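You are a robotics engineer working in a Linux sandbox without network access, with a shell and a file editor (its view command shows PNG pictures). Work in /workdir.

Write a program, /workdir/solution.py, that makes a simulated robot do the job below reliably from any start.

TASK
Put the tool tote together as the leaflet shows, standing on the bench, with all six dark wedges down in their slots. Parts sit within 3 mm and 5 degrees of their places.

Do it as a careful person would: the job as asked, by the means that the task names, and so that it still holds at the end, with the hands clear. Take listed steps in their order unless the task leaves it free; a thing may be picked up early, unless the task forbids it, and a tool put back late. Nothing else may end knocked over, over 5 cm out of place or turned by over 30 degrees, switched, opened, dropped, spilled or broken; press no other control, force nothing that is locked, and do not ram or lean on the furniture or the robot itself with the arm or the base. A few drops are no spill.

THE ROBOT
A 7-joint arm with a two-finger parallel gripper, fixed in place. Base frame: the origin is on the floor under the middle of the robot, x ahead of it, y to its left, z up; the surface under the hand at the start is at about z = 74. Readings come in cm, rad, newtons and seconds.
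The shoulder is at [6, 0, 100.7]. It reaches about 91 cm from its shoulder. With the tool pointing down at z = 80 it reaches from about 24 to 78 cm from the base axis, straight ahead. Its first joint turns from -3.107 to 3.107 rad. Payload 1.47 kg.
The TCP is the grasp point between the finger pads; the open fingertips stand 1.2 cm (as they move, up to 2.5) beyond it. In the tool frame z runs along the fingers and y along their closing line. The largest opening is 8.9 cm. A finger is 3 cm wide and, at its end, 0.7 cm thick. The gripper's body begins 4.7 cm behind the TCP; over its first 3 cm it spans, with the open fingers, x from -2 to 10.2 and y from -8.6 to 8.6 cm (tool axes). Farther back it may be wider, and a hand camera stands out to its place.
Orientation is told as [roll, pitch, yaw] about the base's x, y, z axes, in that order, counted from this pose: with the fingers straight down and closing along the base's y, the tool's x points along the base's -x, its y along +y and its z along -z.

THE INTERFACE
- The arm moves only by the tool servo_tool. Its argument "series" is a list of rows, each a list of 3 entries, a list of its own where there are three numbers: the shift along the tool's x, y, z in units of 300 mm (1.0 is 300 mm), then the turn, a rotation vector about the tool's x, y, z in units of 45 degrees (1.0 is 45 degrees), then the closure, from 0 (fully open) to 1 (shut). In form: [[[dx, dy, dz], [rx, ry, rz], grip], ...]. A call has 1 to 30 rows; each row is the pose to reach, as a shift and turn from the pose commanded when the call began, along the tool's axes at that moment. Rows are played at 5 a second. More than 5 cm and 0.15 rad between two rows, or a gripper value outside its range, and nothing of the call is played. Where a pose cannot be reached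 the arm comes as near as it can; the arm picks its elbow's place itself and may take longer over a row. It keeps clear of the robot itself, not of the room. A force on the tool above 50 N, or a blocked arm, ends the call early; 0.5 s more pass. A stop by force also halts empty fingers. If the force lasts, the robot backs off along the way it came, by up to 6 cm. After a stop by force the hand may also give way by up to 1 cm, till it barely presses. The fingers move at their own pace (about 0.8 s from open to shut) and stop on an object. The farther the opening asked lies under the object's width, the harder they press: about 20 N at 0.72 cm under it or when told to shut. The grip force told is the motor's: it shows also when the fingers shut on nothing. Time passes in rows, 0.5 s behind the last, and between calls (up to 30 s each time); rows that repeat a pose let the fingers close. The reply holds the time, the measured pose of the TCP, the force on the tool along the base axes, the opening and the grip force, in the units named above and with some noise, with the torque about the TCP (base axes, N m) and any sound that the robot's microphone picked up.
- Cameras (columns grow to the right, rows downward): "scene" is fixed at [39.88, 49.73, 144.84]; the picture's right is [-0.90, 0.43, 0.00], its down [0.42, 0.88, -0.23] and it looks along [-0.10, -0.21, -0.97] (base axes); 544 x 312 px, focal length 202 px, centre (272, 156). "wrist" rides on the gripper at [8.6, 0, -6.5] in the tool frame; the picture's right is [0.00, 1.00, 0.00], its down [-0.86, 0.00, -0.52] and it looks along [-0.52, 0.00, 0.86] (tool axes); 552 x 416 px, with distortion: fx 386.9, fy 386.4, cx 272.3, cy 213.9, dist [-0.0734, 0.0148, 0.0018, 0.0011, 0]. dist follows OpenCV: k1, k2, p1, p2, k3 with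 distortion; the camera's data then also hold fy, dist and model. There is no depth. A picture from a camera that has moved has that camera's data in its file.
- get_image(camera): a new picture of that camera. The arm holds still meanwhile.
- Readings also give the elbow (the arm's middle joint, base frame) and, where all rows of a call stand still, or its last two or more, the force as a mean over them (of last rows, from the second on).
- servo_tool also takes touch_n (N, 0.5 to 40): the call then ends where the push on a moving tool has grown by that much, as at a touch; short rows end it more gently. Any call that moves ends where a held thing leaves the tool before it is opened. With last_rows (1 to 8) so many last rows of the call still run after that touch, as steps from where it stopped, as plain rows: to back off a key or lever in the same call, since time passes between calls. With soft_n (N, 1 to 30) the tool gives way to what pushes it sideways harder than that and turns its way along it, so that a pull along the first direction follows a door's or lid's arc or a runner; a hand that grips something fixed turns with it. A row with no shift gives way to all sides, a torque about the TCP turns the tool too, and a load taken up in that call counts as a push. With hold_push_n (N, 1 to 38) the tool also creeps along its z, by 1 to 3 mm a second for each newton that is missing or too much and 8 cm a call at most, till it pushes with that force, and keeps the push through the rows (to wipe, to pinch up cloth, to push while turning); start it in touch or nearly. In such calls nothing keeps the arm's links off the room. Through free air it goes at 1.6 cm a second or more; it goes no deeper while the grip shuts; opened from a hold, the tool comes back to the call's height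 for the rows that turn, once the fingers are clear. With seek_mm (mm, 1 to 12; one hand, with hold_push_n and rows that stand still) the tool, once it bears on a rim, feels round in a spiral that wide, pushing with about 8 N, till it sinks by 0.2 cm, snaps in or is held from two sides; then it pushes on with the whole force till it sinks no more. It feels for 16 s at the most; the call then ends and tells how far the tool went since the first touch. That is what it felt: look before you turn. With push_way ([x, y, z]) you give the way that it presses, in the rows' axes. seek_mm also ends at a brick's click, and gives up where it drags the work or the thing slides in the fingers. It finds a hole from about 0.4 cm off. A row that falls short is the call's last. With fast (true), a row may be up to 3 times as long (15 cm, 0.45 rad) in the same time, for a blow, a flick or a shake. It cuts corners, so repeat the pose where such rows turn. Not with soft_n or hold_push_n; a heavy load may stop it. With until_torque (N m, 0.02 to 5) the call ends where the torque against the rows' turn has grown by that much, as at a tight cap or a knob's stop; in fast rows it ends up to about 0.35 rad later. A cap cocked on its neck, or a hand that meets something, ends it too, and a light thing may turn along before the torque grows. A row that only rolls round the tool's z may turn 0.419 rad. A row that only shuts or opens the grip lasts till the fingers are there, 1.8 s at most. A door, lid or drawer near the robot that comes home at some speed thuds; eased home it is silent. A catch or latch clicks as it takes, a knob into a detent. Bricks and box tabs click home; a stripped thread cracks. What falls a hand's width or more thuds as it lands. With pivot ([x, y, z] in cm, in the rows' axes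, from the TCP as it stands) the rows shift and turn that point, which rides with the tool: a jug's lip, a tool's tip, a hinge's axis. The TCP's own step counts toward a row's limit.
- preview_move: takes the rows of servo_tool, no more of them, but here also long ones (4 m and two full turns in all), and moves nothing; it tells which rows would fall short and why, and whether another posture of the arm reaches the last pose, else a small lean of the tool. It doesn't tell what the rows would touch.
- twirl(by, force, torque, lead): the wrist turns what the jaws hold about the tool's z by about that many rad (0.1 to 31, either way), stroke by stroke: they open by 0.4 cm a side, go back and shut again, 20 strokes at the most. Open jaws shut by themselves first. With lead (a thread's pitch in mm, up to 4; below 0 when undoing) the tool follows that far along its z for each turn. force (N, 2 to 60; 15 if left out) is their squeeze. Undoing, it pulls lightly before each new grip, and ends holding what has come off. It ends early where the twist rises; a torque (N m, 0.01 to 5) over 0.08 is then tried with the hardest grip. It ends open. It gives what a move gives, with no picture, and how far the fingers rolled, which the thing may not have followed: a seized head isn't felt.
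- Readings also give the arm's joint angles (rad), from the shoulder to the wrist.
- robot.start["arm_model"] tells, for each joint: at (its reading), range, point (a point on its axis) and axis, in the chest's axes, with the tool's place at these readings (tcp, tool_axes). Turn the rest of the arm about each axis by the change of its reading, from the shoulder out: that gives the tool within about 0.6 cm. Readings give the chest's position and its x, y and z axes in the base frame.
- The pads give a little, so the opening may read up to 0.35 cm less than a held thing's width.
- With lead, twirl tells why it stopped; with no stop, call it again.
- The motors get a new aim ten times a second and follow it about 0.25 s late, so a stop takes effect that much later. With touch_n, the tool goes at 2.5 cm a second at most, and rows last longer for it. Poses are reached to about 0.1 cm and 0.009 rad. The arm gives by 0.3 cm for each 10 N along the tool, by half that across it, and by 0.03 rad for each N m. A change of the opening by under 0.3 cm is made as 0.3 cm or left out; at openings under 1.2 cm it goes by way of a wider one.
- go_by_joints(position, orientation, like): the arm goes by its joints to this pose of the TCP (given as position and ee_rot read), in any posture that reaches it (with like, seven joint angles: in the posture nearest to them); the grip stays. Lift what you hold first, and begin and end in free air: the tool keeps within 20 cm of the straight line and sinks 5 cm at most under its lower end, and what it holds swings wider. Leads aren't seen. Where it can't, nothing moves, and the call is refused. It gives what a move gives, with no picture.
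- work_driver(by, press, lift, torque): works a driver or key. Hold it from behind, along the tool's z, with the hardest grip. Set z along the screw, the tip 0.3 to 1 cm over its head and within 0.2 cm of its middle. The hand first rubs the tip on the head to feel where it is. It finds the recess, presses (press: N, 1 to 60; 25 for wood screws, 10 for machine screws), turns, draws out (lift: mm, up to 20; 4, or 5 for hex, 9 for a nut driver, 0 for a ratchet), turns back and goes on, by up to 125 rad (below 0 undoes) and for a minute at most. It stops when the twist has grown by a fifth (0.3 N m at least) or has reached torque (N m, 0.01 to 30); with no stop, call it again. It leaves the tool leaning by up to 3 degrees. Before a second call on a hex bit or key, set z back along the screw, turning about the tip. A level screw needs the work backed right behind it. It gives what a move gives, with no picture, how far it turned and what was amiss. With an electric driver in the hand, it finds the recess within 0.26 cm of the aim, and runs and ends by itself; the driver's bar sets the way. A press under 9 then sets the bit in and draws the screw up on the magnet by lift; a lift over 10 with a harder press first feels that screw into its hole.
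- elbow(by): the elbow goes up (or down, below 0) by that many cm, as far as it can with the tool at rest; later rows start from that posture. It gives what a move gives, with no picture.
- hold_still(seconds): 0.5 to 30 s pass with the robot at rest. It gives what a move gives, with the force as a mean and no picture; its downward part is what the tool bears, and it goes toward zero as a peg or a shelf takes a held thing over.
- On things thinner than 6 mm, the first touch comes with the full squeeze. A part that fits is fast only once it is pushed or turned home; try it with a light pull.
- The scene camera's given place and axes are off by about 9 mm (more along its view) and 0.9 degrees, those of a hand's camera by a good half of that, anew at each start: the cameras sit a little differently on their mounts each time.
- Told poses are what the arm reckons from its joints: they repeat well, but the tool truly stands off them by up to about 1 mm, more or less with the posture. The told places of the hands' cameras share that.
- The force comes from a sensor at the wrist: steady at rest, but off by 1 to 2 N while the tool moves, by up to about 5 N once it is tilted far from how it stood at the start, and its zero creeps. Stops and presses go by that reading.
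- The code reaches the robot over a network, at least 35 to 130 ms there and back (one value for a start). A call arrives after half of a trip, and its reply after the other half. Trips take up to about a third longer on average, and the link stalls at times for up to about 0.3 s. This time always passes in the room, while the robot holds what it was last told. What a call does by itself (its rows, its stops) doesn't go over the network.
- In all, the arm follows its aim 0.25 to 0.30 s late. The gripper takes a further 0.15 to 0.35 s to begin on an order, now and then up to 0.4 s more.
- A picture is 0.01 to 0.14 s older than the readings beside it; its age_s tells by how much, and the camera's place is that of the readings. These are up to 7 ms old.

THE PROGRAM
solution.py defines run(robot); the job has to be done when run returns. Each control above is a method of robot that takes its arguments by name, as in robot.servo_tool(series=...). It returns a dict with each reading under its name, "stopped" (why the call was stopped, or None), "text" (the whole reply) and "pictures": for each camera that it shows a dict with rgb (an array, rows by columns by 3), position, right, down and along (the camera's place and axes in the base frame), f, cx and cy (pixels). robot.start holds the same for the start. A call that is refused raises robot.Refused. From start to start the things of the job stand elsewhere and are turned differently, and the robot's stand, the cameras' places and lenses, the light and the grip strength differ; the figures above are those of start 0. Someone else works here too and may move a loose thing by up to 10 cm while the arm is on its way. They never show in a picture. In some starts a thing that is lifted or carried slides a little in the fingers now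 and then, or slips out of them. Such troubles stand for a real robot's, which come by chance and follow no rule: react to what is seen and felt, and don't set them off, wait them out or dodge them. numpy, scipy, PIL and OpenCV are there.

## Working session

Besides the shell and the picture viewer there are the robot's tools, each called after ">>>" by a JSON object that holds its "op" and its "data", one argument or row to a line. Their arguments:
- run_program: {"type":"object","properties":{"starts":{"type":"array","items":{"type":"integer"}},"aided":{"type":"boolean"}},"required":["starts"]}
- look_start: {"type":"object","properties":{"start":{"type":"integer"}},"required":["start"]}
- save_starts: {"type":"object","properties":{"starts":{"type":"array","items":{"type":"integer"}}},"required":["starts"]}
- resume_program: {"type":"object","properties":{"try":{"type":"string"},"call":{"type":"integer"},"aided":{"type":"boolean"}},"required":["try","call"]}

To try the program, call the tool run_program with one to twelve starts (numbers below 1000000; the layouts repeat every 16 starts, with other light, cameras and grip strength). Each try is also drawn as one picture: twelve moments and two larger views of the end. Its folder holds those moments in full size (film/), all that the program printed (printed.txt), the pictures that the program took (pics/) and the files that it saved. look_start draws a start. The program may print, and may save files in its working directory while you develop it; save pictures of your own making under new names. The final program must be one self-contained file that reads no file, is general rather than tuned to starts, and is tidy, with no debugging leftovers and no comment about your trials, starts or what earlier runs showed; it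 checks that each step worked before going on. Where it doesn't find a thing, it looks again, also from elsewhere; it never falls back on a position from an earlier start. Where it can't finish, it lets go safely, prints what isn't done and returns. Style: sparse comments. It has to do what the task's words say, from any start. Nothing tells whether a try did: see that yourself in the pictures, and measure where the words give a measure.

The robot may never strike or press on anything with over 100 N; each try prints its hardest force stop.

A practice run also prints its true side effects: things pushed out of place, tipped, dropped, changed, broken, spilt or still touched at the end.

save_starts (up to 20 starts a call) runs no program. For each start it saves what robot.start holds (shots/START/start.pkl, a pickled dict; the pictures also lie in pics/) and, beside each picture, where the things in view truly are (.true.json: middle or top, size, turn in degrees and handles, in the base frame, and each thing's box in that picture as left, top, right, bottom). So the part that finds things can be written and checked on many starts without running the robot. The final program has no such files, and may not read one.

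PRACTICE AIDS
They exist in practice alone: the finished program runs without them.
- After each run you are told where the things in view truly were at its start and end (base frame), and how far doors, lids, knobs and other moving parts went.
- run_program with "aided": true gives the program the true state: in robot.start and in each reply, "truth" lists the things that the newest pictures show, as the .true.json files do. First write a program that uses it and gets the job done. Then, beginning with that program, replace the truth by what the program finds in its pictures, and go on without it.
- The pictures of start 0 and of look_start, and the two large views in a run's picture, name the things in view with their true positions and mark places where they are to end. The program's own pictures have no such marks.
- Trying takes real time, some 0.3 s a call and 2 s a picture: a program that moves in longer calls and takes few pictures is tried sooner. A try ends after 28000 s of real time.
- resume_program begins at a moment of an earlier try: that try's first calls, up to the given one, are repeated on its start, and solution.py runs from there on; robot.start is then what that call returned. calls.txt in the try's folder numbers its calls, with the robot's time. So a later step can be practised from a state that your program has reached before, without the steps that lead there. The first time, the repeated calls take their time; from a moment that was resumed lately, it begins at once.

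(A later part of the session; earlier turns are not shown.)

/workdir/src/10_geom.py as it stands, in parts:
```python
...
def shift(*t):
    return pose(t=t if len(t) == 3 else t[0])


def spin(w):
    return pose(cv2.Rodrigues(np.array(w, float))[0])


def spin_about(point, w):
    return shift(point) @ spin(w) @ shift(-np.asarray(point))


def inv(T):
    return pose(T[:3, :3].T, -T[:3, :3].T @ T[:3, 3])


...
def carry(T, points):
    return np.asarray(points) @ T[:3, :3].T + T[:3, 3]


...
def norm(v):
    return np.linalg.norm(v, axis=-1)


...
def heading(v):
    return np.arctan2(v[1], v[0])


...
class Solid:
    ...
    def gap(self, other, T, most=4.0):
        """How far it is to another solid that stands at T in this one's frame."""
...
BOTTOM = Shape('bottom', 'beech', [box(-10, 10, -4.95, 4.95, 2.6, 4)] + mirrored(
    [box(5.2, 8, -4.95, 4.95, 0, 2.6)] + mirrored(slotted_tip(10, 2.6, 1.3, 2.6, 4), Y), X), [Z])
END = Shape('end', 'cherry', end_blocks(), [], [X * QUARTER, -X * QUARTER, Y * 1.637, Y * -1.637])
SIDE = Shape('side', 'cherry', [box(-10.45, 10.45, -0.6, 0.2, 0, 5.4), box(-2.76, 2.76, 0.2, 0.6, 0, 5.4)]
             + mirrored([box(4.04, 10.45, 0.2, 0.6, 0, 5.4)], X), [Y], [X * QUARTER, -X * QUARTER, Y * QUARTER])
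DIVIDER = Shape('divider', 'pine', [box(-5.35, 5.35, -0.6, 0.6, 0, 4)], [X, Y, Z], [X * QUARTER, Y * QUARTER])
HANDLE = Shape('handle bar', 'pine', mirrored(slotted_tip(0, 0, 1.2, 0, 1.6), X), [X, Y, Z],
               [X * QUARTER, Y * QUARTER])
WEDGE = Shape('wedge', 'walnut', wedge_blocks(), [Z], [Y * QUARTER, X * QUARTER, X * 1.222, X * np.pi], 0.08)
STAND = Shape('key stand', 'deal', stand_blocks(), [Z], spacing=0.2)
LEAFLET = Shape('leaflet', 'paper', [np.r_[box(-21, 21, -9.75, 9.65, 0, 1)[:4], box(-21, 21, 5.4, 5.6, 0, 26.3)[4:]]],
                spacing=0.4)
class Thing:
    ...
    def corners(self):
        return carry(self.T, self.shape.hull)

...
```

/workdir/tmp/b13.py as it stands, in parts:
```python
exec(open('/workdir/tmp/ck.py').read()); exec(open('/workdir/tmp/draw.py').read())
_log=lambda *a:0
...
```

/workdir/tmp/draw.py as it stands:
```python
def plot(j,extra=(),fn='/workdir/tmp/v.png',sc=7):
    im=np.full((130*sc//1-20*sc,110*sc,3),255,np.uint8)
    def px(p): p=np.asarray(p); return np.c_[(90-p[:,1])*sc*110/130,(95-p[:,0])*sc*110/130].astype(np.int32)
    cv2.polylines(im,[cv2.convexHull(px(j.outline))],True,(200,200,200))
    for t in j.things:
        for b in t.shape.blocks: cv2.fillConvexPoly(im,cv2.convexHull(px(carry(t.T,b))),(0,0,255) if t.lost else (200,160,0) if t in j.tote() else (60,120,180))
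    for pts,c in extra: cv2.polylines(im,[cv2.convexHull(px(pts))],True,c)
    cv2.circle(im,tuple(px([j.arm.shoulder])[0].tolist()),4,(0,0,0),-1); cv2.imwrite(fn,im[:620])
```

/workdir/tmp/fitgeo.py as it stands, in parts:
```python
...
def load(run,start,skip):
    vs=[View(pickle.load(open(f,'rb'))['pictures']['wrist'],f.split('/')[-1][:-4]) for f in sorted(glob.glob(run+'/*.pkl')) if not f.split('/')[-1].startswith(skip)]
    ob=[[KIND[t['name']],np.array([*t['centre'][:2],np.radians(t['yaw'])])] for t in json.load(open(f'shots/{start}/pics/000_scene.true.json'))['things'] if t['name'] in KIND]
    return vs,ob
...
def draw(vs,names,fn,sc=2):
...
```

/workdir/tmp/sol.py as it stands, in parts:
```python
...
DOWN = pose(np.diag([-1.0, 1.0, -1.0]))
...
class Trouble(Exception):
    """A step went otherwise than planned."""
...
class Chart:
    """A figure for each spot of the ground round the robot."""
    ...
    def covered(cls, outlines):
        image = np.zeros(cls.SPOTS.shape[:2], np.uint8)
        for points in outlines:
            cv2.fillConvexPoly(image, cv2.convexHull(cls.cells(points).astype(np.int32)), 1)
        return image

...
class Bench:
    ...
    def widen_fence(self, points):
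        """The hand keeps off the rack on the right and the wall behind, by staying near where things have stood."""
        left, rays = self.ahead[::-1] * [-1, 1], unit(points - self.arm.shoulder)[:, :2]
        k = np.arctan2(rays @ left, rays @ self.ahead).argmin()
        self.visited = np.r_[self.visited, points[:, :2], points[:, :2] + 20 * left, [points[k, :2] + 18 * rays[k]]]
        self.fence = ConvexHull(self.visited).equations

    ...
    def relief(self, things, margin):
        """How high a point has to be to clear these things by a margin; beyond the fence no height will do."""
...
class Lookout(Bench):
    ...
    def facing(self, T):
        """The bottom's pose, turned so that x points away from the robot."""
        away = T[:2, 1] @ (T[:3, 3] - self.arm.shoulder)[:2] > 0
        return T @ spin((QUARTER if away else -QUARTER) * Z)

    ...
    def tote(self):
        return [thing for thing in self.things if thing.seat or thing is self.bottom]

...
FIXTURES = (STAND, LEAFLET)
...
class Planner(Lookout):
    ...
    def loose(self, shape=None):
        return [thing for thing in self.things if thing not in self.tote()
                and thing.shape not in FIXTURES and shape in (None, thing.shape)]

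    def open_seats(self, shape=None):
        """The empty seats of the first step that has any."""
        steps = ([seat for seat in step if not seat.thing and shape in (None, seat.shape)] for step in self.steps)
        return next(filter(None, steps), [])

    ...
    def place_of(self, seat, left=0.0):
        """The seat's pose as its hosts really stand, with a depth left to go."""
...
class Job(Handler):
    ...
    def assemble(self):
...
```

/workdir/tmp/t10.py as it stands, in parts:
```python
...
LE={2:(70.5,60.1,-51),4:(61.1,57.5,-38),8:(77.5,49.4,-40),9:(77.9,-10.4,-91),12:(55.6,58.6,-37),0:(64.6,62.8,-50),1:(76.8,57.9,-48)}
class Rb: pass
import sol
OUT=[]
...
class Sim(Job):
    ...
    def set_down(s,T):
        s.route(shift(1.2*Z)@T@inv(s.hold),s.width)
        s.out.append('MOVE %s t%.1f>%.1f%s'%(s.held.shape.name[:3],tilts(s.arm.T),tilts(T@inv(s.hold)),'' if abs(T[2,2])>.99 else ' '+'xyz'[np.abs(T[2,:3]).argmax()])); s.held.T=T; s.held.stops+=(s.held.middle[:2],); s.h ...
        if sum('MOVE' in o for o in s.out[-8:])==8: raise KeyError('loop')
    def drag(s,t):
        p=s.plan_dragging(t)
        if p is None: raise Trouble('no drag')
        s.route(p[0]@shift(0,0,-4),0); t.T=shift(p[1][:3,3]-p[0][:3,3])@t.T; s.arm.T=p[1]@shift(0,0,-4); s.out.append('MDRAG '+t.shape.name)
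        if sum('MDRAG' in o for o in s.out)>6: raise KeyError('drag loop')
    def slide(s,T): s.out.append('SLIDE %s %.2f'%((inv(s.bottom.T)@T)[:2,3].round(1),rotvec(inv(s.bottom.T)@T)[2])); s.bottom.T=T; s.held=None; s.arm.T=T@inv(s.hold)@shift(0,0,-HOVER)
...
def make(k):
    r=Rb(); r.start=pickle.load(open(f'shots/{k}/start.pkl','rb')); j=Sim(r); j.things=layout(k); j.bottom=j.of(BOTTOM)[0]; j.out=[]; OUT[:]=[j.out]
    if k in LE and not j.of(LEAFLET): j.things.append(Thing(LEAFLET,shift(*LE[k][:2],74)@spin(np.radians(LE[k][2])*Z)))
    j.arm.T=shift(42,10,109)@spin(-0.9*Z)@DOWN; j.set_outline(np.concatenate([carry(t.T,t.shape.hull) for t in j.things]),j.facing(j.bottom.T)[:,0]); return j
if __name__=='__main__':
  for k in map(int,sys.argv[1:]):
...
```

```bash
cd /workdir; export OMP_NUM_THREADS=1; cat > tmp/t23.py <<'EOF'
# offline: whole job with random drops and moved things
import t10
from t10 import *
import traceback
def _pr(m): OUT[0].append('!'+m[14:])
sol.print=_pr
def trial(seed,stop=None):
    k=seed%16; rng=np.random.default_rng(seed); j=make(k)
    for t in j.things:
        if t.shape not in FIXTURES: t.T=shift(*rng.normal(0,.05,2),0)@t.T
    def free(t,T): return all(o is t or t.shape.gap(o.shape,inv(T)@o.T,1)>0.05 for o in j.things) and Chart(Chart.covered([j.outline]))(carry(T,t.shape.middle))
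    def drop(b):
        t=j.held; sh=t.shape; a=t.middle
        if rng.random()>0.07: return False
        r=0 if rng.random()<{WEDGE:.15,HANDLE:.85}.get(sh,.65) else rng.integers(1,len(sh.rests)-(sh in (SIDE,DIVIDER,HANDLE) and rng.random()<.9))
        for _ in range(300):
            p=a+(b-a)*rng.random()**1.5+rng.normal(0,2.5,3); turn=rng.random()*6.28 if sh is WEDGE else heading(t.T[:3,0])+rng.normal(0,.5)
            T=shift(p[0],p[1],j.level)@spin(turn*Z)@sh.rests[r]
            if free(t,T): break
        else: return False
        j.held=None; t.T=T; j.widen_fence(t.corners); j.arm.T=shift(12*Z)@j.arm.T
        j.out.append('DROP %s r%d g%.1f'%(sh.name[:3],r,min(sh.gap(o.shape,inv(T)@o.T,9) for o in j.tote()))); raise Trouble('slip')
    ins,sd,tk=j.insert,j.set_down,j.take
    def insert(seat,u):
        if j.held is not j.entered: drop(j.place_of(seat)[:3,3])
        ins(seat,u)
    def set_down(T):
        drop(T[:3,3]); sd(shift(*rng.normal(0,.05,2),0)@T)
    def take(p):
        t=p.thing
        if t is not j.entered and t is not j.bottom and rng.random()<0.03:
            for _ in range(100):
                T=shift(*rng.uniform(-7,7,2),0)@spin_about(t.middle,rng.normal(0,.3)*Z)@t.T
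                if free(t,T): t.T=T; j.widen_fence(t.corners); j.out.append('PUSH '+t.shape.name[:3]); raise Trouble('moved')
        tk(p)
    j.insert,j.set_down,j.take=insert,set_down,take
    t0=time.time()
    try: j.assemble()
    except KeyError as e: j.out.append('KEY %s'%e)
    except Exception: j.out.append('CRASH '+traceback.format_exc()[-300:])
    ok=not j.open_seats()
    out=[o for o in j.out if o not in ('!slip.','!moved.')]
    print(seed,'ok' if ok else 'FAIL',len(j.tote()),round(time.time()-t0),'n%d'%len(out),'' if ok else '; '.join(o for o,_ in itertools.groupby(out))[-330:],flush=True)
    if not ok: pickle.dump([(t.shape.name,t.T,t.seat and (t.seat.step,j.steps[t.seat.step].index(t.seat))) for t in j.things],open('tmp/mc_%d.pkl'%seed,'wb'))
    return j
if __name__=='__main__':
    for s in range(int(sys.argv[1]),int(sys.argv[2])): trial(s)
EOF
sed -i "s/        if sum('MOVE' in o for o in s.out\[-8:\])==8: raise KeyError('loop')//; s/        if sum('MDRAG' in o for o in s.out)>6: raise KeyError('drag loop')//" tmp/t10.py
(timeout 3000 python3 tmp/t23.py 0 80 > tmp/m1.txt 2>&1 &); (timeout 3000 python3 tmp/t23.py 80 160 > tmp/m2.txt 2>&1 &); sleep 570; cat tmp/m1.txt tmp/m2.txt | grep -c ok; cat tmp/m1.txt tmp/m2.txt | grep -v " ok"
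```

```text
33
0 FAIL 9 24 n12  sid; DROP div r0 g9.0; CRASH  File "/workdir/tmp/t23.py", line 38, in trial
    try: j.assemble()
         ~~~~~~~~~~^^
  File "/workdir/tmp/sol.py", line 2475, in assemble
    except (Trouble, self.arm.robot.Refused) as trouble:
                     ^^^^^^^^^^^^^^^^^^^^^^
AttributeError: 'Rb' object has no attribute 'Refused'

1 FAIL 7 19 n13  wed; DROP sid r0 g5.8; CRASH  File "/workdir/tmp/t23.py", line 38, in trial
    try: j.assemble()
         ~~~~~~~~~~^^
  File "/workdir/tmp/sol.py", line 2475, in assemble
    except (Trouble, self.arm.robot.Refused) as trouble:
                     ^^^^^^^^^^^^^^^^^^^^^^
AttributeError: 'Rb' object has no attribute 'Refused'

2 FAIL 7 7 n11  wed; DROP sid r1 g8.0; CRASH  File "/workdir/tmp/t23.py", line 38, in trial
    try: j.assemble()
         ~~~~~~~~~~^^
  File "/workdir/tmp/sol.py", line 2475, in assemble
    except (Trouble, self.arm.robot.Refused) as trouble:
                     ^^^^^^^^^^^^^^^^^^^^^^
AttributeError: 'Rb' object has no attribute 'Refused'

4 FAIL 3 4 n9  end; DROP wed r2 g0.6; CRASH  File "/workdir/tmp/t23.py", line 38, in trial
    try: j.assemble()
         ~~~~~~~~~~^^
  File "/workdir/tmp/sol.py", line 2475, in assemble
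    except (Trouble, self.arm.robot.Refused) as trouble:
                     ^^^^^^^^^^^^^^^^^^^^^^
AttributeError: 'Rb' object has no attribute 'Refused'

5 FAIL 1 1 n2 DROP han r0 g2.3; CRASH  File "/workdir/tmp/t23.py", line 38, in trial
    try: j.assemble()
         ~~~~~~~~~~^^
  File "/workdir/tmp/sol.py", line 2475, in assemble
    except (Trouble, self.arm.robot.Refused) as trouble:
                     ^^^^^^^^^^^^^^^^^^^^^^
AttributeError: 'Rb' object has no attribute 'Refused'

7 FAIL 1 2 n4 div t0.0>0.0; PUSH wed; CRASH  File "/workdir/tmp/t23.py", line 38, in trial
    try: j.assemble()
         ~~~~~~~~~~^^
  File "/workdir/tmp/sol.py", line 2475, in assemble
    except (Trouble, self.arm.robot.Refused) as trouble:
                     ^^^^^^^^^^^^^^^^^^^^^^
AttributeError: 'Rb' object has no attribute 'Refused'

8 FAIL 2 4 n6  end; DROP end r1 g3.4; CRASH  File "/workdir/tmp/t23.py", line 38, in trial
    try: j.assemble()
         ~~~~~~~~~~^^
  File "/workdir/tmp/sol.py", line 2475, in assemble
    except (Trouble, self.arm.robot.Refused) as trouble:
                     ^^^^^^^^^^^^^^^^^^^^^^
AttributeError: 'Rb' object has no attribute 'Refused'

9 FAIL 2 3 n5  end; DROP div r0 g3.0; CRASH  File "/workdir/tmp/t23.py", line 38, in trial
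    try: j.assemble()
         ~~~~~~~~~~^^
  File "/workdir/tmp/sol.py", line 2475, in assemble
    except (Trouble, self.arm.robot.Refused) as trouble:
                     ^^^^^^^^^^^^^^^^^^^^^^
AttributeError: 'Rb' object has no attribute 'Refused'

11 FAIL 2 5 n7  end; DROP end r0 g9.0; CRASH  File "/workdir/tmp/t23.py", line 38, in trial
    try: j.assemble()
         ~~~~~~~~~~^^
  File "/workdir/tmp/sol.py", line 2475, in assemble
    except (Trouble, self.arm.robot.Refused) as trouble:
                     ^^^^^^^^^^^^^^^^^^^^^^
AttributeError: 'Rb' object has no attribute 'Refused'

12 FAIL 3 2 n5 0.0>0.0; end; PUSH wed; CRASH  File "/workdir/tmp/t23.py", line 38, in trial
    try: j.assemble()
         ~~~~~~~~~~^^
  File "/workdir/tmp/sol.py", line 2475, in assemble
    except (Trouble, self.arm.robot.Refused) as trouble:
                     ^^^^^^^^^^^^^^^^^^^^^^
AttributeError: 'Rb' object has no attribute 'Refused'

13 FAIL 1 1 n3 >0.0; DROP wed r4 g2.3; CRASH  File "/workdir/tmp/t23.py", line 38, in trial
    try: j.assemble()
         ~~~~~~~~~~^^
  File "/workdir/tmp/sol.py", line 2475, in assemble
    except (Trouble, self.arm.robot.Refused) as trouble:
                     ^^^^^^^^^^^^^^^^^^^^^^
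AttributeError: 'Rb' object has no attribute 'Refused'

14 FAIL 1 5 n2 DROP han r1 g4.3; CRASH  File "/workdir/tmp/t23.py", line 38, in trial
    try: j.assemble()
         ~~~~~~~~~~^^
  File "/workdir/tmp/sol.py", line 2475, in assemble
    except (Trouble, self.arm.robot.Refused) as trouble:
                     ^^^^^^^^^^^^^^^^^^^^^^
AttributeError: 'Rb' object has no attribute 'Refused'

15 FAIL 4 3 n7 .1; end; wed; PUSH wed; CRASH  File "/workdir/tmp/t23.py", line 38, in trial
    try: j.assemble()
         ~~~~~~~~~~^^
  File "/workdir/tmp/sol.py", line 2475, in assemble
    except (Trouble, self.arm.robot.Refused) as trouble:
                     ^^^^^^^^^^^^^^^^^^^^^^
AttributeError: 'Rb' object has no attribute 'Refused'

17 FAIL 4 19 n10  wed; DROP wed r3 g9.0; CRASH  File "/workdir/tmp/t23.py", line 38, in trial
    try: j.assemble()
         ~~~~~~~~~~^^
  File "/workdir/tmp/sol.py", line 2475, in assemble
    except (Trouble, self.arm.robot.Refused) as trouble:
                     ^^^^^^^^^^^^^^^^^^^^^^
AttributeError: 'Rb' object has no attribute 'Refused'

18 FAIL 3 4 n7  end; DROP wed r3 g3.6; CRASH  File "/workdir/tmp/t23.py", line 38, in trial
    try: j.assemble()
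         ~~~~~~~~~~^^
  File "/workdir/tmp/sol.py", line 2475, in assemble
    except (Trouble, self.arm.robot.Refused) as trouble:
                     ^^^^^^^^^^^^^^^^^^^^^^
AttributeError: 'Rb' object has no attribute 'Refused'

19 FAIL 8 6 n13  sid; DROP sid r0 g9.0; CRASH  File "/workdir/tmp/t23.py", line 38, in trial
    try: j.assemble()
         ~~~~~~~~~~^^
  File "/workdir/tmp/sol.py", line 2475, in assemble
    except (Trouble, self.arm.robot.Refused) as trouble:
                     ^^^^^^^^^^^^^^^^^^^^^^
AttributeError: 'Rb' object has no attribute 'Refused'

21 FAIL 1 3 n5 wed t0.0>0.0; PUSH wed; CRASH  File "/workdir/tmp/t23.py", line 38, in trial
    try: j.assemble()
         ~~~~~~~~~~^^
  File "/workdir/tmp/sol.py", line 2475, in assemble
    except (Trouble, self.arm.robot.Refused) as trouble:
                     ^^^^^^^^^^^^^^^^^^^^^^
AttributeError: 'Rb' object has no attribute 'Refused'

22 FAIL 1 4 n5 >0.3; DROP wed r3 g3.5; CRASH  File "/workdir/tmp/t23.py", line 38, in trial
    try: j.assemble()
         ~~~~~~~~~~^^
  File "/workdir/tmp/sol.py", line 2475, in assemble
    except (Trouble, self.arm.robot.Refused) as trouble:
                     ^^^^^^^^^^^^^^^^^^^^^^
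AttributeError: 'Rb' object has no attribute 'Refused'

25 FAIL 2 3 n5 0.0>0.0; end; PUSH div; CRASH  File "/workdir/tmp/t23.py", line 38, in trial
    try: j.assemble()
         ~~~~~~~~~~^^
  File "/workdir/tmp/sol.py", line 2475, in assemble
    except (Trouble, self.arm.robot.Refused) as trouble:
                     ^^^^^^^^^^^^^^^^^^^^^^
AttributeError: 'Rb' object has no attribute 'Refused'

26 FAIL 9 9 n14  sid; DROP div r0 g0.6; CRASH  File "/workdir/tmp/t23.py", line 38, in trial
    try: j.assemble()
         ~~~~~~~~~~^^
  File "/workdir/tmp/sol.py", line 2475, in assemble
    except (Trouble, self.arm.robot.Refused) as trouble:
                     ^^^^^^^^^^^^^^^^^^^^^^
AttributeError: 'Rb' object has no attribute 'Refused'

27 FAIL 1 1 n2 DROP han r0 g1.3; CRASH  File "/workdir/tmp/t23.py", line 38, in trial
    try: j.assemble()
         ~~~~~~~~~~^^
  File "/workdir/tmp/sol.py", line 2475, in assemble
    except (Trouble, self.arm.robot.Refused) as trouble:
                     ^^^^^^^^^^^^^^^^^^^^^^
AttributeError: 'Rb' object has no attribute 'Refused'

29 FAIL 1 1 n3 >0.0; DROP wed r1 g1.1; CRASH  File "/workdir/tmp/t23.py", line 38, in trial
    try: j.assemble()
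         ~~~~~~~~~~^^
  File "/workdir/tmp/sol.py", line 2475, in assemble
    except (Trouble, self.arm.robot.Refused) as trouble:
                     ^^^^^^^^^^^^^^^^^^^^^^
AttributeError: 'Rb' object has no attribute 'Refused'

31 FAIL 1 2 n3 >0.0; DROP wed r4 g6.7; CRASH  File "/workdir/tmp/t23.py", line 38, in trial
    try: j.assemble()
         ~~~~~~~~~~^^
  File "/workdir/tmp/sol.py", line 2475, in assemble
    except (Trouble, self.arm.robot.Refused) as trouble:
                     ^^^^^^^^^^^^^^^^^^^^^^
AttributeError: 'Rb' object has no attribute 'Refused'

33 FAIL 11 22 n18 0.3>0.3; div; PUSH han; CRASH  File "/workdir/tmp/t23.py", line 38, in trial
    try: j.assemble()
         ~~~~~~~~~~^^
  File "/workdir/tmp/sol.py", line 2475, in assemble
    except (Trouble, self.arm.robot.Refused) as trouble:
                     ^^^^^^^^^^^^^^^^^^^^^^
AttributeError: 'Rb' object has no attribute 'Refused'

34 FAIL 2 3 n6 wed t0.0>0.0; PUSH end; CRASH  File "/workdir/tmp/t23.py", line 38, in trial
    try: j.assemble()
         ~~~~~~~~~~^^
  File "/workdir/tmp/sol.py", line 2475, in assemble
    except (Trouble, self.arm.robot.Refused) as trouble:
                     ^^^^^^^^^^^^^^^^^^^^^^
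AttributeError: 'Rb' object has no attribute 'Refused'

35 FAIL 5 5 n11  wed; DROP wed r2 g8.9; CRASH  File "/workdir/tmp/t23.py", line 38, in trial
    try: j.assemble()
         ~~~~~~~~~~^^
  File "/workdir/tmp/sol.py", line 2475, in assemble
    except (Trouble, self.arm.robot.Refused) as trouble:
                     ^^^^^^^^^^^^^^^^^^^^^^
AttributeError: 'Rb' object has no attribute 'Refused'

36 FAIL 9 7 n15  sid; DROP div r1 g9.0; CRASH  File "/workdir/tmp/t23.py", line 38, in trial
    try: j.assemble()
         ~~~~~~~~~~^^
  File "/workdir/tmp/sol.py", line 2475, in assemble
    except (Trouble, self.arm.robot.Refused) as trouble:
                     ^^^^^^^^^^^^^^^^^^^^^^
AttributeError: 'Rb' object has no attribute 'Refused'

37 FAIL 1 2 n4 >0.0; DROP wed r3 g3.8; CRASH  File "/workdir/tmp/t23.py", line 38, in trial
    try: j.assemble()
         ~~~~~~~~~~^^
  File "/workdir/tmp/sol.py", line 2475, in assemble
    except (Trouble, self.arm.robot.Refused) as trouble:
                     ^^^^^^^^^^^^^^^^^^^^^^
AttributeError: 'Rb' object has no attribute 'Refused'

38 FAIL 1 4 n6 >0.0; DROP end r0 g4.8; CRASH  File "/workdir/tmp/t23.py", line 38, in trial
    try: j.assemble()
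         ~~~~~~~~~~^^
  File "/workdir/tmp/sol.py", line 2475, in assemble
    except (Trouble, self.arm.robot.Refused) as trouble:
                     ^^^^^^^^^^^^^^^^^^^^^^
AttributeError: 'Rb' object has no attribute 'Refused'

39 FAIL 8 8 n13  sid; DROP sid r0 g7.8; CRASH  File "/workdir/tmp/t23.py", line 38, in trial
    try: j.assemble()
         ~~~~~~~~~~^^
  File "/workdir/tmp/sol.py", line 2475, in assemble
    except (Trouble, self.arm.robot.Refused) as trouble:
                     ^^^^^^^^^^^^^^^^^^^^^^
AttributeError: 'Rb' object has no attribute 'Refused'

40 FAIL 7 5 n11  wed; DROP sid r0 g1.5; CRASH  File "/workdir/tmp/t23.py", line 38, in trial
    try: j.assemble()
         ~~~~~~~~~~^^
  File "/workdir/tmp/sol.py", line 2475, in assemble
    except (Trouble, self.arm.robot.Refused) as trouble:
                     ^^^^^^^^^^^^^^^^^^^^^^
AttributeError: 'Rb' object has no attribute 'Refused'

41 FAIL 9 7 n13  sid; DROP div r0 g2.3; CRASH  File "/workdir/tmp/t23.py", line 38, in trial
    try: j.assemble()
         ~~~~~~~~~~^^
  File "/workdir/tmp/sol.py", line 2475, in assemble
    except (Trouble, self.arm.robot.Refused) as trouble:
                     ^^^^^^^^^^^^^^^^^^^^^^
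AttributeError: 'Rb' object has no attribute 'Refused'

42 FAIL 6 5 n10  wed; DROP wed r4 g0.3; CRASH  File "/workdir/tmp/t23.py", line 38, in trial
    try: j.assemble()
         ~~~~~~~~~~^^
  File "/workdir/tmp/sol.py", line 2475, in assemble
    except (Trouble, self.arm.robot.Refused) as trouble:
                     ^^^^^^^^^^^^^^^^^^^^^^
AttributeError: 'Rb' object has no attribute 'Refused'

43 FAIL 6 5 n11 .0; end; wed; PUSH wed; CRASH  File "/workdir/tmp/t23.py", line 38, in trial
    try: j.assemble()
         ~~~~~~~~~~^^
  File "/workdir/tmp/sol.py", line 2475, in assemble
    except (Trouble, self.arm.robot.Refused) as trouble:
                     ^^^^^^^^^^^^^^^^^^^^^^
AttributeError: 'Rb' object has no attribute 'Refused'

47 FAIL 4 3 n7 .0; end; wed; PUSH wed; CRASH  File "/workdir/tmp/t23.py", line 38, in trial
    try: j.assemble()
         ~~~~~~~~~~^^
  File "/workdir/tmp/sol.py", line 2475, in assemble
    except (Trouble, self.arm.robot.Refused) as trouble:
                     ^^^^^^^^^^^^^^^^^^^^^^
AttributeError: 'Rb' object has no attribute 'Refused'

48 FAIL 6 8 n9 nd t0.3; wed; PUSH wed; CRASH  File "/workdir/tmp/t23.py", line 38, in trial
    try: j.assemble()
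         ~~~~~~~~~~^^
  File "/workdir/tmp/sol.py", line 2475, in assemble
    except (Trouble, self.arm.robot.Refused) as trouble:
                     ^^^^^^^^^^^^^^^^^^^^^^
AttributeError: 'Rb' object has no attribute 'Refused'

49 FAIL 8 20 n14  sid; DROP sid r0 g9.0; CRASH  File "/workdir/tmp/t23.py", line 38, in trial
    try: j.assemble()
         ~~~~~~~~~~^^
  File "/workdir/tmp/sol.py", line 2475, in assemble
    except (Trouble, self.arm.robot.Refused) as trouble:
                     ^^^^^^^^^^^^^^^^^^^^^^
AttributeError: 'Rb' object has no attribute 'Refused'

50 FAIL 1 2 n4 >0.0; DROP end r0 g1.4; CRASH  File "/workdir/tmp/t23.py", line 38, in trial
    try: j.assemble()
         ~~~~~~~~~~^^
  File "/workdir/tmp/sol.py", line 2475, in assemble
    except (Trouble, self.arm.robot.Refused) as trouble:
                     ^^^^^^^^^^^^^^^^^^^^^^
AttributeError: 'Rb' object has no attribute 'Refused'

51 FAIL 4 4 n9 .0; end; wed; PUSH wed; CRASH  File "/workdir/tmp/t23.py", line 38, in trial
    try: j.assemble()
         ~~~~~~~~~~^^
  File "/workdir/tmp/sol.py", line 2475, in assemble
    except (Trouble, self.arm.robot.Refused) as trouble:
                     ^^^^^^^^^^^^^^^^^^^^^^
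AttributeError: 'Rb' object has no attribute 'Refused'

52 FAIL 8 6 n14  sid; DROP sid r0 g5.8; CRASH  File "/workdir/tmp/t23.py", line 38, in trial
    try: j.assemble()
         ~~~~~~~~~~^^
  File "/workdir/tmp/sol.py", line 2475, in assemble
    except (Trouble, self.arm.robot.Refused) as trouble:
                     ^^^^^^^^^^^^^^^^^^^^^^
AttributeError: 'Rb' object has no attribute 'Refused'

54 FAIL 1 1 n2 DROP div r0 g3.4; CRASH  File "/workdir/tmp/t23.py", line 38, in trial
    try: j.assemble()
         ~~~~~~~~~~^^
  File "/workdir/tmp/sol.py", line 2475, in assemble
    except (Trouble, self.arm.robot.Refused) as trouble:
                     ^^^^^^^^^^^^^^^^^^^^^^
AttributeError: 'Rb' object has no attribute 'Refused'

57 FAIL 4 5 n8  wed; DROP wed r3 g2.3; CRASH  File "/workdir/tmp/t23.py", line 38, in trial
    try: j.assemble()
         ~~~~~~~~~~^^
  File "/workdir/tmp/sol.py", line 2475, in assemble
    except (Trouble, self.arm.robot.Refused) as trouble:
                     ^^^^^^^^^^^^^^^^^^^^^^
AttributeError: 'Rb' object has no attribute 'Refused'

58 FAIL 1 3 n4 >0.0; DROP wed r4 g9.0; CRASH  File "/workdir/tmp/t23.py", line 38, in trial
    try: j.assemble()
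         ~~~~~~~~~~^^
  File "/workdir/tmp/sol.py", line 2475, in assemble
    except (Trouble, self.arm.robot.Refused) as trouble:
                     ^^^^^^^^^^^^^^^^^^^^^^
AttributeError: 'Rb' object has no attribute 'Refused'

59 FAIL 1 2 n3 han t0.0>0.0; PUSH wed; CRASH  File "/workdir/tmp/t23.py", line 38, in trial
    try: j.assemble()
         ~~~~~~~~~~^^
< truncated lines 349-671 >
...           ^^^^^^^^^^^^^^^^^^^^^^
AttributeError: 'Rb' object has no attribute 'Refused'

114 FAIL 2 4 n6 >0.0; DROP end r0 g9.0; CRASH  File "/workdir/tmp/t23.py", line 38, in trial
    try: j.assemble()
         ~~~~~~~~~~^^
  File "/workdir/tmp/sol.py", line 2475, in assemble
    except (Trouble, self.arm.robot.Refused) as trouble:
                     ^^^^^^^^^^^^^^^^^^^^^^
AttributeError: 'Rb' object has no attribute 'Refused'

115 FAIL 1 0 n2 PUSH div; CRASH  File "/workdir/tmp/t23.py", line 38, in trial
    try: j.assemble()
         ~~~~~~~~~~^^
  File "/workdir/tmp/sol.py", line 2475, in assemble
    except (Trouble, self.arm.robot.Refused) as trouble:
                     ^^^^^^^^^^^^^^^^^^^^^^
AttributeError: 'Rb' object has no attribute 'Refused'

116 FAIL 1 4 n7 wed t0.0>0.0; PUSH end; CRASH  File "/workdir/tmp/t23.py", line 38, in trial
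    try: j.assemble()
         ~~~~~~~~~~^^
  File "/workdir/tmp/sol.py", line 2475, in assemble
    except (Trouble, self.arm.robot.Refused) as trouble:
                     ^^^^^^^^^^^^^^^^^^^^^^
AttributeError: 'Rb' object has no attribute 'Refused'

117 FAIL 1 1 n3 >0.0; DROP wed r1 g3.0; CRASH  File "/workdir/tmp/t23.py", line 38, in trial
    try: j.assemble()
         ~~~~~~~~~~^^
  File "/workdir/tmp/sol.py", line 2475, in assemble
    except (Trouble, self.arm.robot.Refused) as trouble:
                     ^^^^^^^^^^^^^^^^^^^^^^
AttributeError: 'Rb' object has no attribute 'Refused'

118 FAIL 1 4 n6 >0.0; DROP end r0 g0.8; CRASH  File "/workdir/tmp/t23.py", line 38, in trial
    try: j.assemble()
         ~~~~~~~~~~^^
  File "/workdir/tmp/sol.py", line 2475, in assemble
    except (Trouble, self.arm.robot.Refused) as trouble:
                     ^^^^^^^^^^^^^^^^^^^^^^
AttributeError: 'Rb' object has no attribute 'Refused'

119 FAIL 13 11 n22  wed; DROP wed r3 g7.7; CRASH  File "/workdir/tmp/t23.py", line 38, in trial
    try: j.assemble()
         ~~~~~~~~~~^^
  File "/workdir/tmp/sol.py", line 2475, in assemble
    except (Trouble, self.arm.robot.Refused) as trouble:
                     ^^^^^^^^^^^^^^^^^^^^^^
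AttributeError: 'Rb' object has no attribute 'Refused'

120 FAIL 1 3 n4 0.30; DROP han r0 g7.3; CRASH  File "/workdir/tmp/t23.py", line 38, in trial
    try: j.assemble()
         ~~~~~~~~~~^^
  File "/workdir/tmp/sol.py", line 2475, in assemble
    except (Trouble, self.arm.robot.Refused) as trouble:
                     ^^^^^^^^^^^^^^^^^^^^^^
AttributeError: 'Rb' object has no attribute 'Refused'

121 FAIL 1 3 n4 >0.0; DROP end r2 g3.1; CRASH  File "/workdir/tmp/t23.py", line 38, in trial
    try: j.assemble()
         ~~~~~~~~~~^^
  File "/workdir/tmp/sol.py", line 2475, in assemble
    except (Trouble, self.arm.robot.Refused) as trouble:
                     ^^^^^^^^^^^^^^^^^^^^^^
AttributeError: 'Rb' object has no attribute 'Refused'

123 FAIL 2 4 n7 0.1>0.1; end; PUSH end; CRASH  File "/workdir/tmp/t23.py", line 38, in trial
    try: j.assemble()
         ~~~~~~~~~~^^
  File "/workdir/tmp/sol.py", line 2475, in assemble
    except (Trouble, self.arm.robot.Refused) as trouble:
                     ^^^^^^^^^^^^^^^^^^^^^^
AttributeError: 'Rb' object has no attribute 'Refused'

124 FAIL 10 5 n12 ed; sid; div; PUSH div; CRASH  File "/workdir/tmp/t23.py", line 38, in trial
    try: j.assemble()
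         ~~~~~~~~~~^^
  File "/workdir/tmp/sol.py", line 2475, in assemble
    except (Trouble, self.arm.robot.Refused) as trouble:
                     ^^^^^^^^^^^^^^^^^^^^^^
AttributeError: 'Rb' object has no attribute 'Refused'

125 FAIL 2 4 n7  end; DROP end r2 g2.7; CRASH  File "/workdir/tmp/t23.py", line 38, in trial
    try: j.assemble()
         ~~~~~~~~~~^^
  File "/workdir/tmp/sol.py", line 2475, in assemble
    except (Trouble, self.arm.robot.Refused) as trouble:
                     ^^^^^^^^^^^^^^^^^^^^^^
AttributeError: 'Rb' object has no attribute 'Refused'

126 FAIL 4 10 n9  wed; DROP wed r3 g6.0; CRASH  File "/workdir/tmp/t23.py", line 38, in trial
    try: j.assemble()
         ~~~~~~~~~~^^
  File "/workdir/tmp/sol.py", line 2475, in assemble
    except (Trouble, self.arm.robot.Refused) as trouble:
                     ^^^^^^^^^^^^^^^^^^^^^^
AttributeError: 'Rb' object has no attribute 'Refused'

127 FAIL 11 8 n16 0.3>0.3; div; PUSH han; CRASH  File "/workdir/tmp/t23.py", line 38, in trial
    try: j.assemble()
         ~~~~~~~~~~^^
  File "/workdir/tmp/sol.py", line 2475, in assemble
    except (Trouble, self.arm.robot.Refused) as trouble:
                     ^^^^^^^^^^^^^^^^^^^^^^
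AttributeError: 'Rb' object has no attribute 'Refused'

128 FAIL 1 6 n3 div t0.0>0.0; PUSH han; CRASH  File "/workdir/tmp/t23.py", line 38, in trial
    try: j.assemble()
         ~~~~~~~~~~^^
  File "/workdir/tmp/sol.py", line 2475, in assemble
    except (Trouble, self.arm.robot.Refused) as trouble:
                     ^^^^^^^^^^^^^^^^^^^^^^
AttributeError: 'Rb' object has no attribute 'Refused'

129 FAIL 1 2 n3 >0.3; DROP wed r2 g3.1; CRASH  File "/workdir/tmp/t23.py", line 38, in trial
    try: j.assemble()
         ~~~~~~~~~~^^
  File "/workdir/tmp/sol.py", line 2475, in assemble
    except (Trouble, self.arm.robot.Refused) as trouble:
                     ^^^^^^^^^^^^^^^^^^^^^^
AttributeError: 'Rb' object has no attribute 'Refused'

130 FAIL 11 12 n19  div; DROP han r0 g0.5; CRASH  File "/workdir/tmp/t23.py", line 38, in trial
    try: j.assemble()
         ~~~~~~~~~~^^
  File "/workdir/tmp/sol.py", line 2475, in assemble
    except (Trouble, self.arm.robot.Refused) as trouble:
                     ^^^^^^^^^^^^^^^^^^^^^^
AttributeError: 'Rb' object has no attribute 'Refused'

131 FAIL 1 1 n3 >0.0; DROP han r1 g9.0; CRASH  File "/workdir/tmp/t23.py", line 38, in trial
    try: j.assemble()
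         ~~~~~~~~~~^^
  File "/workdir/tmp/sol.py", line 2475, in assemble
    except (Trouble, self.arm.robot.Refused) as trouble:
                     ^^^^^^^^^^^^^^^^^^^^^^
AttributeError: 'Rb' object has no attribute 'Refused'

133 FAIL 1 1 n2 DROP han r0 g4.6; CRASH  File "/workdir/tmp/t23.py", line 38, in trial
    try: j.assemble()
         ~~~~~~~~~~^^
  File "/workdir/tmp/sol.py", line 2475, in assemble
    except (Trouble, self.arm.robot.Refused) as trouble:
                     ^^^^^^^^^^^^^^^^^^^^^^
AttributeError: 'Rb' object has no attribute 'Refused'

134 FAIL 5 6 n11  wed; DROP wed r3 g3.1; CRASH  File "/workdir/tmp/t23.py", line 38, in trial
    try: j.assemble()
         ~~~~~~~~~~^^
  File "/workdir/tmp/sol.py", line 2475, in assemble
    except (Trouble, self.arm.robot.Refused) as trouble:
                     ^^^^^^^^^^^^^^^^^^^^^^
AttributeError: 'Rb' object has no attribute 'Refused'

135 FAIL 2 4 n7  end; DROP end r0 g0.6; CRASH  File "/workdir/tmp/t23.py", line 38, in trial
    try: j.assemble()
         ~~~~~~~~~~^^
  File "/workdir/tmp/sol.py", line 2475, in assemble
    except (Trouble, self.arm.robot.Refused) as trouble:
                     ^^^^^^^^^^^^^^^^^^^^^^
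AttributeError: 'Rb' object has no attribute 'Refused'

136 FAIL 10 7 n14  div; DROP div r0 g9.0; CRASH  File "/workdir/tmp/t23.py", line 38, in trial
    try: j.assemble()
         ~~~~~~~~~~^^
  File "/workdir/tmp/sol.py", line 2475, in assemble
    except (Trouble, self.arm.robot.Refused) as trouble:
                     ^^^^^^^^^^^^^^^^^^^^^^
AttributeError: 'Rb' object has no attribute 'Refused'

137 FAIL 2 4 n5  end; DROP div r0 g4.1; CRASH  File "/workdir/tmp/t23.py", line 38, in trial
    try: j.assemble()
         ~~~~~~~~~~^^
  File "/workdir/tmp/sol.py", line 2475, in assemble
    except (Trouble, self.arm.robot.Refused) as trouble:
                     ^^^^^^^^^^^^^^^^^^^^^^
AttributeError: 'Rb' object has no attribute 'Refused'

138 FAIL 13 12 n22 sh t0.0; wed; PUSH wed; CRASH  File "/workdir/tmp/t23.py", line 38, in trial
    try: j.assemble()
         ~~~~~~~~~~^^
  File "/workdir/tmp/sol.py", line 2475, in assemble
    except (Trouble, self.arm.robot.Refused) as trouble:
                     ^^^^^^^^^^^^^^^^^^^^^^
AttributeError: 'Rb' object has no attribute 'Refused'

139 FAIL 1 2 n3 >0.0; DROP wed r1 g9.0; CRASH  File "/workdir/tmp/t23.py", line 38, in trial
    try: j.assemble()
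         ~~~~~~~~~~^^
  File "/workdir/tmp/sol.py", line 2475, in assemble
    except (Trouble, self.arm.robot.Refused) as trouble:
                     ^^^^^^^^^^^^^^^^^^^^^^
AttributeError: 'Rb' object has no attribute 'Refused'

141 FAIL 1 1 n2 DROP han r0 g6.8; CRASH  File "/workdir/tmp/t23.py", line 38, in trial
    try: j.assemble()
         ~~~~~~~~~~^^
  File "/workdir/tmp/sol.py", line 2475, in assemble
    except (Trouble, self.arm.robot.Refused) as trouble:
                     ^^^^^^^^^^^^^^^^^^^^^^
AttributeError: 'Rb' object has no attribute 'Refused'

142 FAIL 9 12 n14  sid; DROP div r0 g1.9; CRASH  File "/workdir/tmp/t23.py", line 38, in trial
    try: j.assemble()
         ~~~~~~~~~~^^
  File "/workdir/tmp/sol.py", line 2475, in assemble
    except (Trouble, self.arm.robot.Refused) as trouble:
                     ^^^^^^^^^^^^^^^^^^^^^^
AttributeError: 'Rb' object has no attribute 'Refused'

143 FAIL 4 3 n7  wed; DROP wed r2 g2.2; CRASH  File "/workdir/tmp/t23.py", line 38, in trial
    try: j.assemble()
         ~~~~~~~~~~^^
  File "/workdir/tmp/sol.py", line 2475, in assemble
    except (Trouble, self.arm.robot.Refused) as trouble:
                     ^^^^^^^^^^^^^^^^^^^^^^
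AttributeError: 'Rb' object has no attribute 'Refused'

144 FAIL 2 7 n5  end; DROP end r0 g1.1; CRASH  File "/workdir/tmp/t23.py", line 38, in trial
    try: j.assemble()
         ~~~~~~~~~~^^
  File "/workdir/tmp/sol.py", line 2475, in assemble
    except (Trouble, self.arm.robot.Refused) as trouble:
                     ^^^^^^^^^^^^^^^^^^^^^^
AttributeError: 'Rb' object has no attribute 'Refused'

145 FAIL 2 16 n7 0.0>0.0; end; PUSH han; CRASH  File "/workdir/tmp/t23.py", line 38, in trial
    try: j.assemble()
         ~~~~~~~~~~^^
  File "/workdir/tmp/sol.py", line 2475, in assemble
    except (Trouble, self.arm.robot.Refused) as trouble:
                     ^^^^^^^^^^^^^^^^^^^^^^
AttributeError: 'Rb' object has no attribute 'Refused'

146 FAIL 3 4 n7  end; DROP wed r3 g5.9; CRASH  File "/workdir/tmp/t23.py", line 38, in trial
    try: j.assemble()
         ~~~~~~~~~~^^
  File "/workdir/tmp/sol.py", line 2475, in assemble
    except (Trouble, self.arm.robot.Refused) as trouble:
                     ^^^^^^^^^^^^^^^^^^^^^^
AttributeError: 'Rb' object has no attribute 'Refused'

147 FAIL 1 0 n2 PUSH div; CRASH  File "/workdir/tmp/t23.py", line 38, in trial
    try: j.assemble()
         ~~~~~~~~~~^^
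  File "/workdir/tmp/sol.py", line 2475, in assemble
    except (Trouble, self.arm.robot.Refused) as trouble:
                     ^^^^^^^^^^^^^^^^^^^^^^
AttributeError: 'Rb' object has no attribute 'Refused'

148 FAIL 1 3 n5 wed t0.0>0.0; PUSH wed; CRASH  File "/workdir/tmp/t23.py", line 38, in trial
    try: j.assemble()
         ~~~~~~~~~~^^
  File "/workdir/tmp/sol.py", line 2475, in assemble
    except (Trouble, self.arm.robot.Refused) as trouble:
                     ^^^^^^^^^^^^^^^^^^^^^^
AttributeError: 'Rb' object has no attribute 'Refused'

149 FAIL 1 3 n5 >0.0; DROP wed r3 g1.1; CRASH  File "/workdir/tmp/t23.py", line 38, in trial
    try: j.assemble()
         ~~~~~~~~~~^^
  File "/workdir/tmp/sol.py", line 2475, in assemble
    except (Trouble, self.arm.robot.Refused) as trouble:
                     ^^^^^^^^^^^^^^^^^^^^^^
AttributeError: 'Rb' object has no attribute 'Refused'

150 FAIL 9 8 n15  sid; DROP div r0 g5.7; CRASH  File "/workdir/tmp/t23.py", line 38, in trial
    try: j.assemble()
         ~~~~~~~~~~^^
  File "/workdir/tmp/sol.py", line 2475, in assemble
    except (Trouble, self.arm.robot.Refused) as trouble:
                     ^^^^^^^^^^^^^^^^^^^^^^
AttributeError: 'Rb' object has no attribute 'Refused'

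151 FAIL 2 4 n7  end; DROP end r0 g1.8; CRASH  File "/workdir/tmp/t23.py", line 38, in trial
    try: j.assemble()
         ~~~~~~~~~~^^
  File "/workdir/tmp/sol.py", line 2475, in assemble
    except (Trouble, self.arm.robot.Refused) as trouble:
                     ^^^^^^^^^^^^^^^^^^^^^^
AttributeError: 'Rb' object has no attribute 'Refused'

152 FAIL 1 1 n2 DROP end r0 g9.0; CRASH  File "/workdir/tmp/t23.py", line 38, in trial
    try: j.assemble()
         ~~~~~~~~~~^^
  File "/workdir/tmp/sol.py", line 2475, in assemble
    except (Trouble, self.arm.robot.Refused) as trouble:
                     ^^^^^^^^^^^^^^^^^^^^^^
AttributeError: 'Rb' object has no attribute 'Refused'

153 FAIL 1 3 n4 >0.0; DROP end r4 g0.7; CRASH  File "/workdir/tmp/t23.py", line 38, in trial
    try: j.assemble()
         ~~~~~~~~~~^^
  File "/workdir/tmp/sol.py", line 2475, in assemble
    except (Trouble, self.arm.robot.Refused) as trouble:
                     ^^^^^^^^^^^^^^^^^^^^^^
AttributeError: 'Rb' object has no attribute 'Refused'

154 FAIL 10 11 n15 .3; sid; div; PUSH div; CRASH  File "/workdir/tmp/t23.py", line 38, in trial
    try: j.assemble()
         ~~~~~~~~~~^^
  File "/workdir/tmp/sol.py", line 2475, in assemble
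    except (Trouble, self.arm.robot.Refused) as trouble:
                     ^^^^^^^^^^^^^^^^^^^^^^
AttributeError: 'Rb' object has no attribute 'Refused'

155 FAIL 7 6 n12 .0; end; wed; PUSH sid; CRASH  File "/workdir/tmp/t23.py", line 38, in trial
    try: j.assemble()
         ~~~~~~~~~~^^
  File "/workdir/tmp/sol.py", line 2475, in assemble
    except (Trouble, self.arm.robot.Refused) as trouble:
                     ^^^^^^^^^^^^^^^^^^^^^^
AttributeError: 'Rb' object has no attribute 'Refused'

156 FAIL 3 2 n5  end; DROP wed r3 g7.7; CRASH  File "/workdir/tmp/t23.py", line 38, in trial
    try: j.assemble()
         ~~~~~~~~~~^^
  File "/workdir/tmp/sol.py", line 2475, in assemble
    except (Trouble, self.arm.robot.Refused) as trouble:
                     ^^^^^^^^^^^^^^^^^^^^^^
AttributeError: 'Rb' object has no attribute 'Refused'

157 FAIL 1 4 n6 wed t0.1>0.1; PUSH end; CRASH  File "/workdir/tmp/t23.py", line 38, in trial
    try: j.assemble()
         ~~~~~~~~~~^^
  File "/workdir/tmp/sol.py", line 2475, in assemble
    except (Trouble, self.arm.robot.Refused) as trouble:
                     ^^^^^^^^^^^^^^^^^^^^^^
AttributeError: 'Rb' object has no attribute 'Refused'

158 FAIL 11 13 n16 ed; sid; div; PUSH han; CRASH  File "/workdir/tmp/t23.py", line 38, in trial
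    try: j.assemble()
         ~~~~~~~~~~^^
  File "/workdir/tmp/sol.py", line 2475, in assemble
    except (Trouble, self.arm.robot.Refused) as trouble:
                     ^^^^^^^^^^^^^^^^^^^^^^
AttributeError: 'Rb' object has no attribute 'Refused'

159 FAIL 1 2 n4 >0.0; DROP end r0 g0.6; CRASH  File "/workdir/tmp/t23.py", line 38, in trial
    try: j.assemble()
         ~~~~~~~~~~^^
  File "/workdir/tmp/sol.py", line 2475, in assemble
    except (Trouble, self.arm.robot.Refused) as trouble:
                     ^^^^^^^^^^^^^^^^^^^^^^
AttributeError: 'Rb' object has no attribute 'Refused'
```

```bash
cd /workdir; export OMP_NUM_THREADS=1; pkill -f t23.py; rm -f tmp/mc_*.pkl; sed -i 's/^class Rb: pass/class Rb:\n    class Refused(Exception): pass/' tmp/t10.py; sed -i "s/traceback.format_exc()\[-300:\]/traceback.format_exc()[-200:].replace(chr(10),' ')/" tmp/t23.py
(timeout 3400 python3 tmp/t23.py 0 80 > tmp/m1.txt 2>&1 &); (timeout 3400 python3 tmp/t23.py 80 160 > tmp/m2.txt 2>&1 &); sleep 575; cat tmp/m1.txt tmp/m2.txt | grep -c " ok"; cat tmp/m1.txt tmp/m2.txt | grep -v " ok" | cut -c1-360 | head -8
```

```text
44
14 FAIL 8 170 n59 d); !no clear way.; (held); !no clear way.; (held); !no clear way.; (held); !no clear way.; (held); !no clear way.; (held); !no clear way.; (held); !no clear way.; (held); !no clear way.; (held); !no clear way.; (held); !no clear way.; (held); !no clear way.; (held); !no clear way.; (held); !no clear way.; (held); !no clear way.
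```

```bash
cd /workdir; sleep 578; cat tmp/m1.txt tmp/m2.txt | grep -c " ok"
```

```text
101
```

```bash
cd /workdir; sleep 578; cat tmp/m1.txt tmp/m2.txt | grep -c " ok"
```

```text
149
```

```bash
cd /workdir; sleep 500; cat tmp/m1.txt tmp/m2.txt | grep -c " ok"; cat tmp/m1.txt tmp/m2.txt | grep -v " ok" | sed 's/; (held); !no clear way.//2g' | cut -c1-300 | head -12; cat tmp/m1.txt tmp/m2.txt | grep " ok" | awk '{n=substr($5,2)+0; if(n>36) print}' | head
```

```text
154
14 FAIL 8 170 n59 d); !no clear way.; (held); !no clear way.
29 FAIL 13 90 n46 MOVE han t0.0>0.0; DROP wed r1 g1.1; MOVE wed t0.0>0.0; MOVE wed t0.1>0.1; DROP end r0 g1.2; end; wed; MOVE div t0.0>0.0; wed; sid; div; MOVE div t0.3>0.3; div; han 20.9; han 4.6; han 2.6; push t0.0; wed; MOVE wed t0.3>0.3 x; MOVE wed t0.9>0.7; DROP wed r4 g4.1; MDRAG wedge; !no cl
78 FAIL 12 171 n43 MOVE han t0.0>0.0; MOVE wed t0.4>0.0; MOVE wed t0.0>0.0; end; DROP end r0 g1.1; end; wed; sid; div; han 20.9; han 4.6; han 2.6; push t0.0; DROP wed r4 g4.7; DROP wed r1 g0.8; !no drag.
109 FAIL 13 124 n50 MOVE han t0.0>0.0; MOVE wed t0.0>0.0; DROP wed r4 g0.3; MOVE wed t0.1>0.1; end; DROP end r1 g2.8; MOVE end t0.5>1.0; end; wed; DROP wed r0 g9.0; wed; MOVE div t0.0>0.0; wed; sid; MDRAG wedge; sid; DROP div r0 g6.0; div; MOVE div t0.3>0.3; div; han 20.9; han 4.6; han 2.6; push t0.
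142 FAIL 13 158 n45 MOVE han t0.0>0.0; MOVE wed t0.5>0.3; MOVE wed t0.0>0.0; end; wed; sid; DROP div r0 g1.9; div; MOVE div t0.0>0.0; div; han 21.0; han 4.6; han 2.6; push t0.0; wed; DROP wed r2 g0.2; !no drag.
155 FAIL 13 165 n47 MOVE han t0.0>0.0; MOVE wed t0.0>0.0; end; wed; PUSH sid; sid; div; MOVE div t0.3>0.3; DROP div r0 g8.0; div; han 20.9; han 4.6; han 2.6; push t0.0; DROP wed r4 g8.7; wed; MOVE wed t0.0>0.0; MOVE wed t1.0>0.5 y; MOVE wed t0.5>1.0; DROP wed r2 g0.2; !no drag.
```

```bash
cd /workdir; export OMP_NUM_THREADS=1; pkill -f t23.py; grep -h "^109 \|^29 " tmp/m1.txt tmp/m2.txt | sed 's/; (held); !no clear way.//2g' | rev | cut -c1-170 | rev; cat > tmp/t24.py <<'EOF'
from t10 import *
exec(open('tmp/draw.py').read())
SH={s.name:s for s in (BOTTOM,END,SIDE,DIVIDER,HANDLE,WEDGE,STAND,LEAFLET)}
def state(seed):
    j=make(seed%16); rows=pickle.load(open('tmp/mc_%d.pkl'%seed,'rb'))
    for t,(n,T,s) in zip(j.things,rows):
        t.T=T
        if s: t.seat=j.steps[s[0]][s[1]]; t.seat.thing=t
    j.widen_fence(j.corners()); j.skyline=j.relief(j.things,7); j.arm.T=shift(*j.bottom.T[:2,3]*.8,105)@spin(-0.5*Z)@DOWN
    return j
if __name__=='__main__':
    ims=[]
    for s in 14,29,78,109,142,155:
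        j=state(s); plot(j,fn='tmp/p.png'); im=cv2.imread('tmp/p.png'); cv2.putText(im,str(s),(10,40),0,1.2,(0,0,0),2); ims.append(cv2.resize(im,None,fx=.65,fy=.65,interpolation=cv2.INTER_AREA))
        print(s,[(t.shape.name[:3],carry(inv(j.facing(j.bottom.T)),t.middle).round(1).tolist(),t.T[2,:3].round(1).tolist(),round(float(norm((t.middle-j.arm.shoulder)[:2])))) for t in j.loose() if abs(t.T[2,2])<.99 or t.T[2,2]<0 or s==14])
    cv2.imwrite('tmp/v.png',np.vstack([np.hstack(ims[:3]),np.hstack(ims[3:])]))
EOF
python3 tmp/t24.py 2>&1 | cut -c1-420 | head -20
```

```text
14 [('sid', [-3.6, 0.5, 0.6], [0.0, -1.0, 0.0], 45), ('div', [-10.8, 33.9, 2.0], [0.0, 0.0, 1.0], 43), ('div', [-10.8, -17.2, 2.0], [0.0, 0.0, 1.0], 46), ('han', [10.3, -10.6, 1.2], [0.0, 1.0, 0.0], 62), ('wed', [-19.8, 21.3, 2.1], [0.0, 0.0, 1.0], 30), ('wed', [-8.3, -7.1, 0.6], [-1.0, 0.0, 0.0], 43)]
29 [('wed', [2.8, -37.5, 2.1], [0.0, 0.0, -1.0], 70)]
78 [('wed', [-10.1, 18.3, 2.1], [0.0, 0.0, -1.0], 38), ('wed', [-3.7, -3.2, 0.6], [-1.0, 0.0, 0.0], 46)]
109 [('wed', [-12.6, 0.5, 2.1], [0.0, 0.0, -1.0], 40)]
142 [('wed', [-2.6, -14.0, 1.2], [0.0, 1.0, 0.0], 51)]
155 [('wed', [-0.5, -1.3, 1.2], [0.0, 1.0, 0.0], 48)]bash: rev: command not found
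bash: rev: command not found
```

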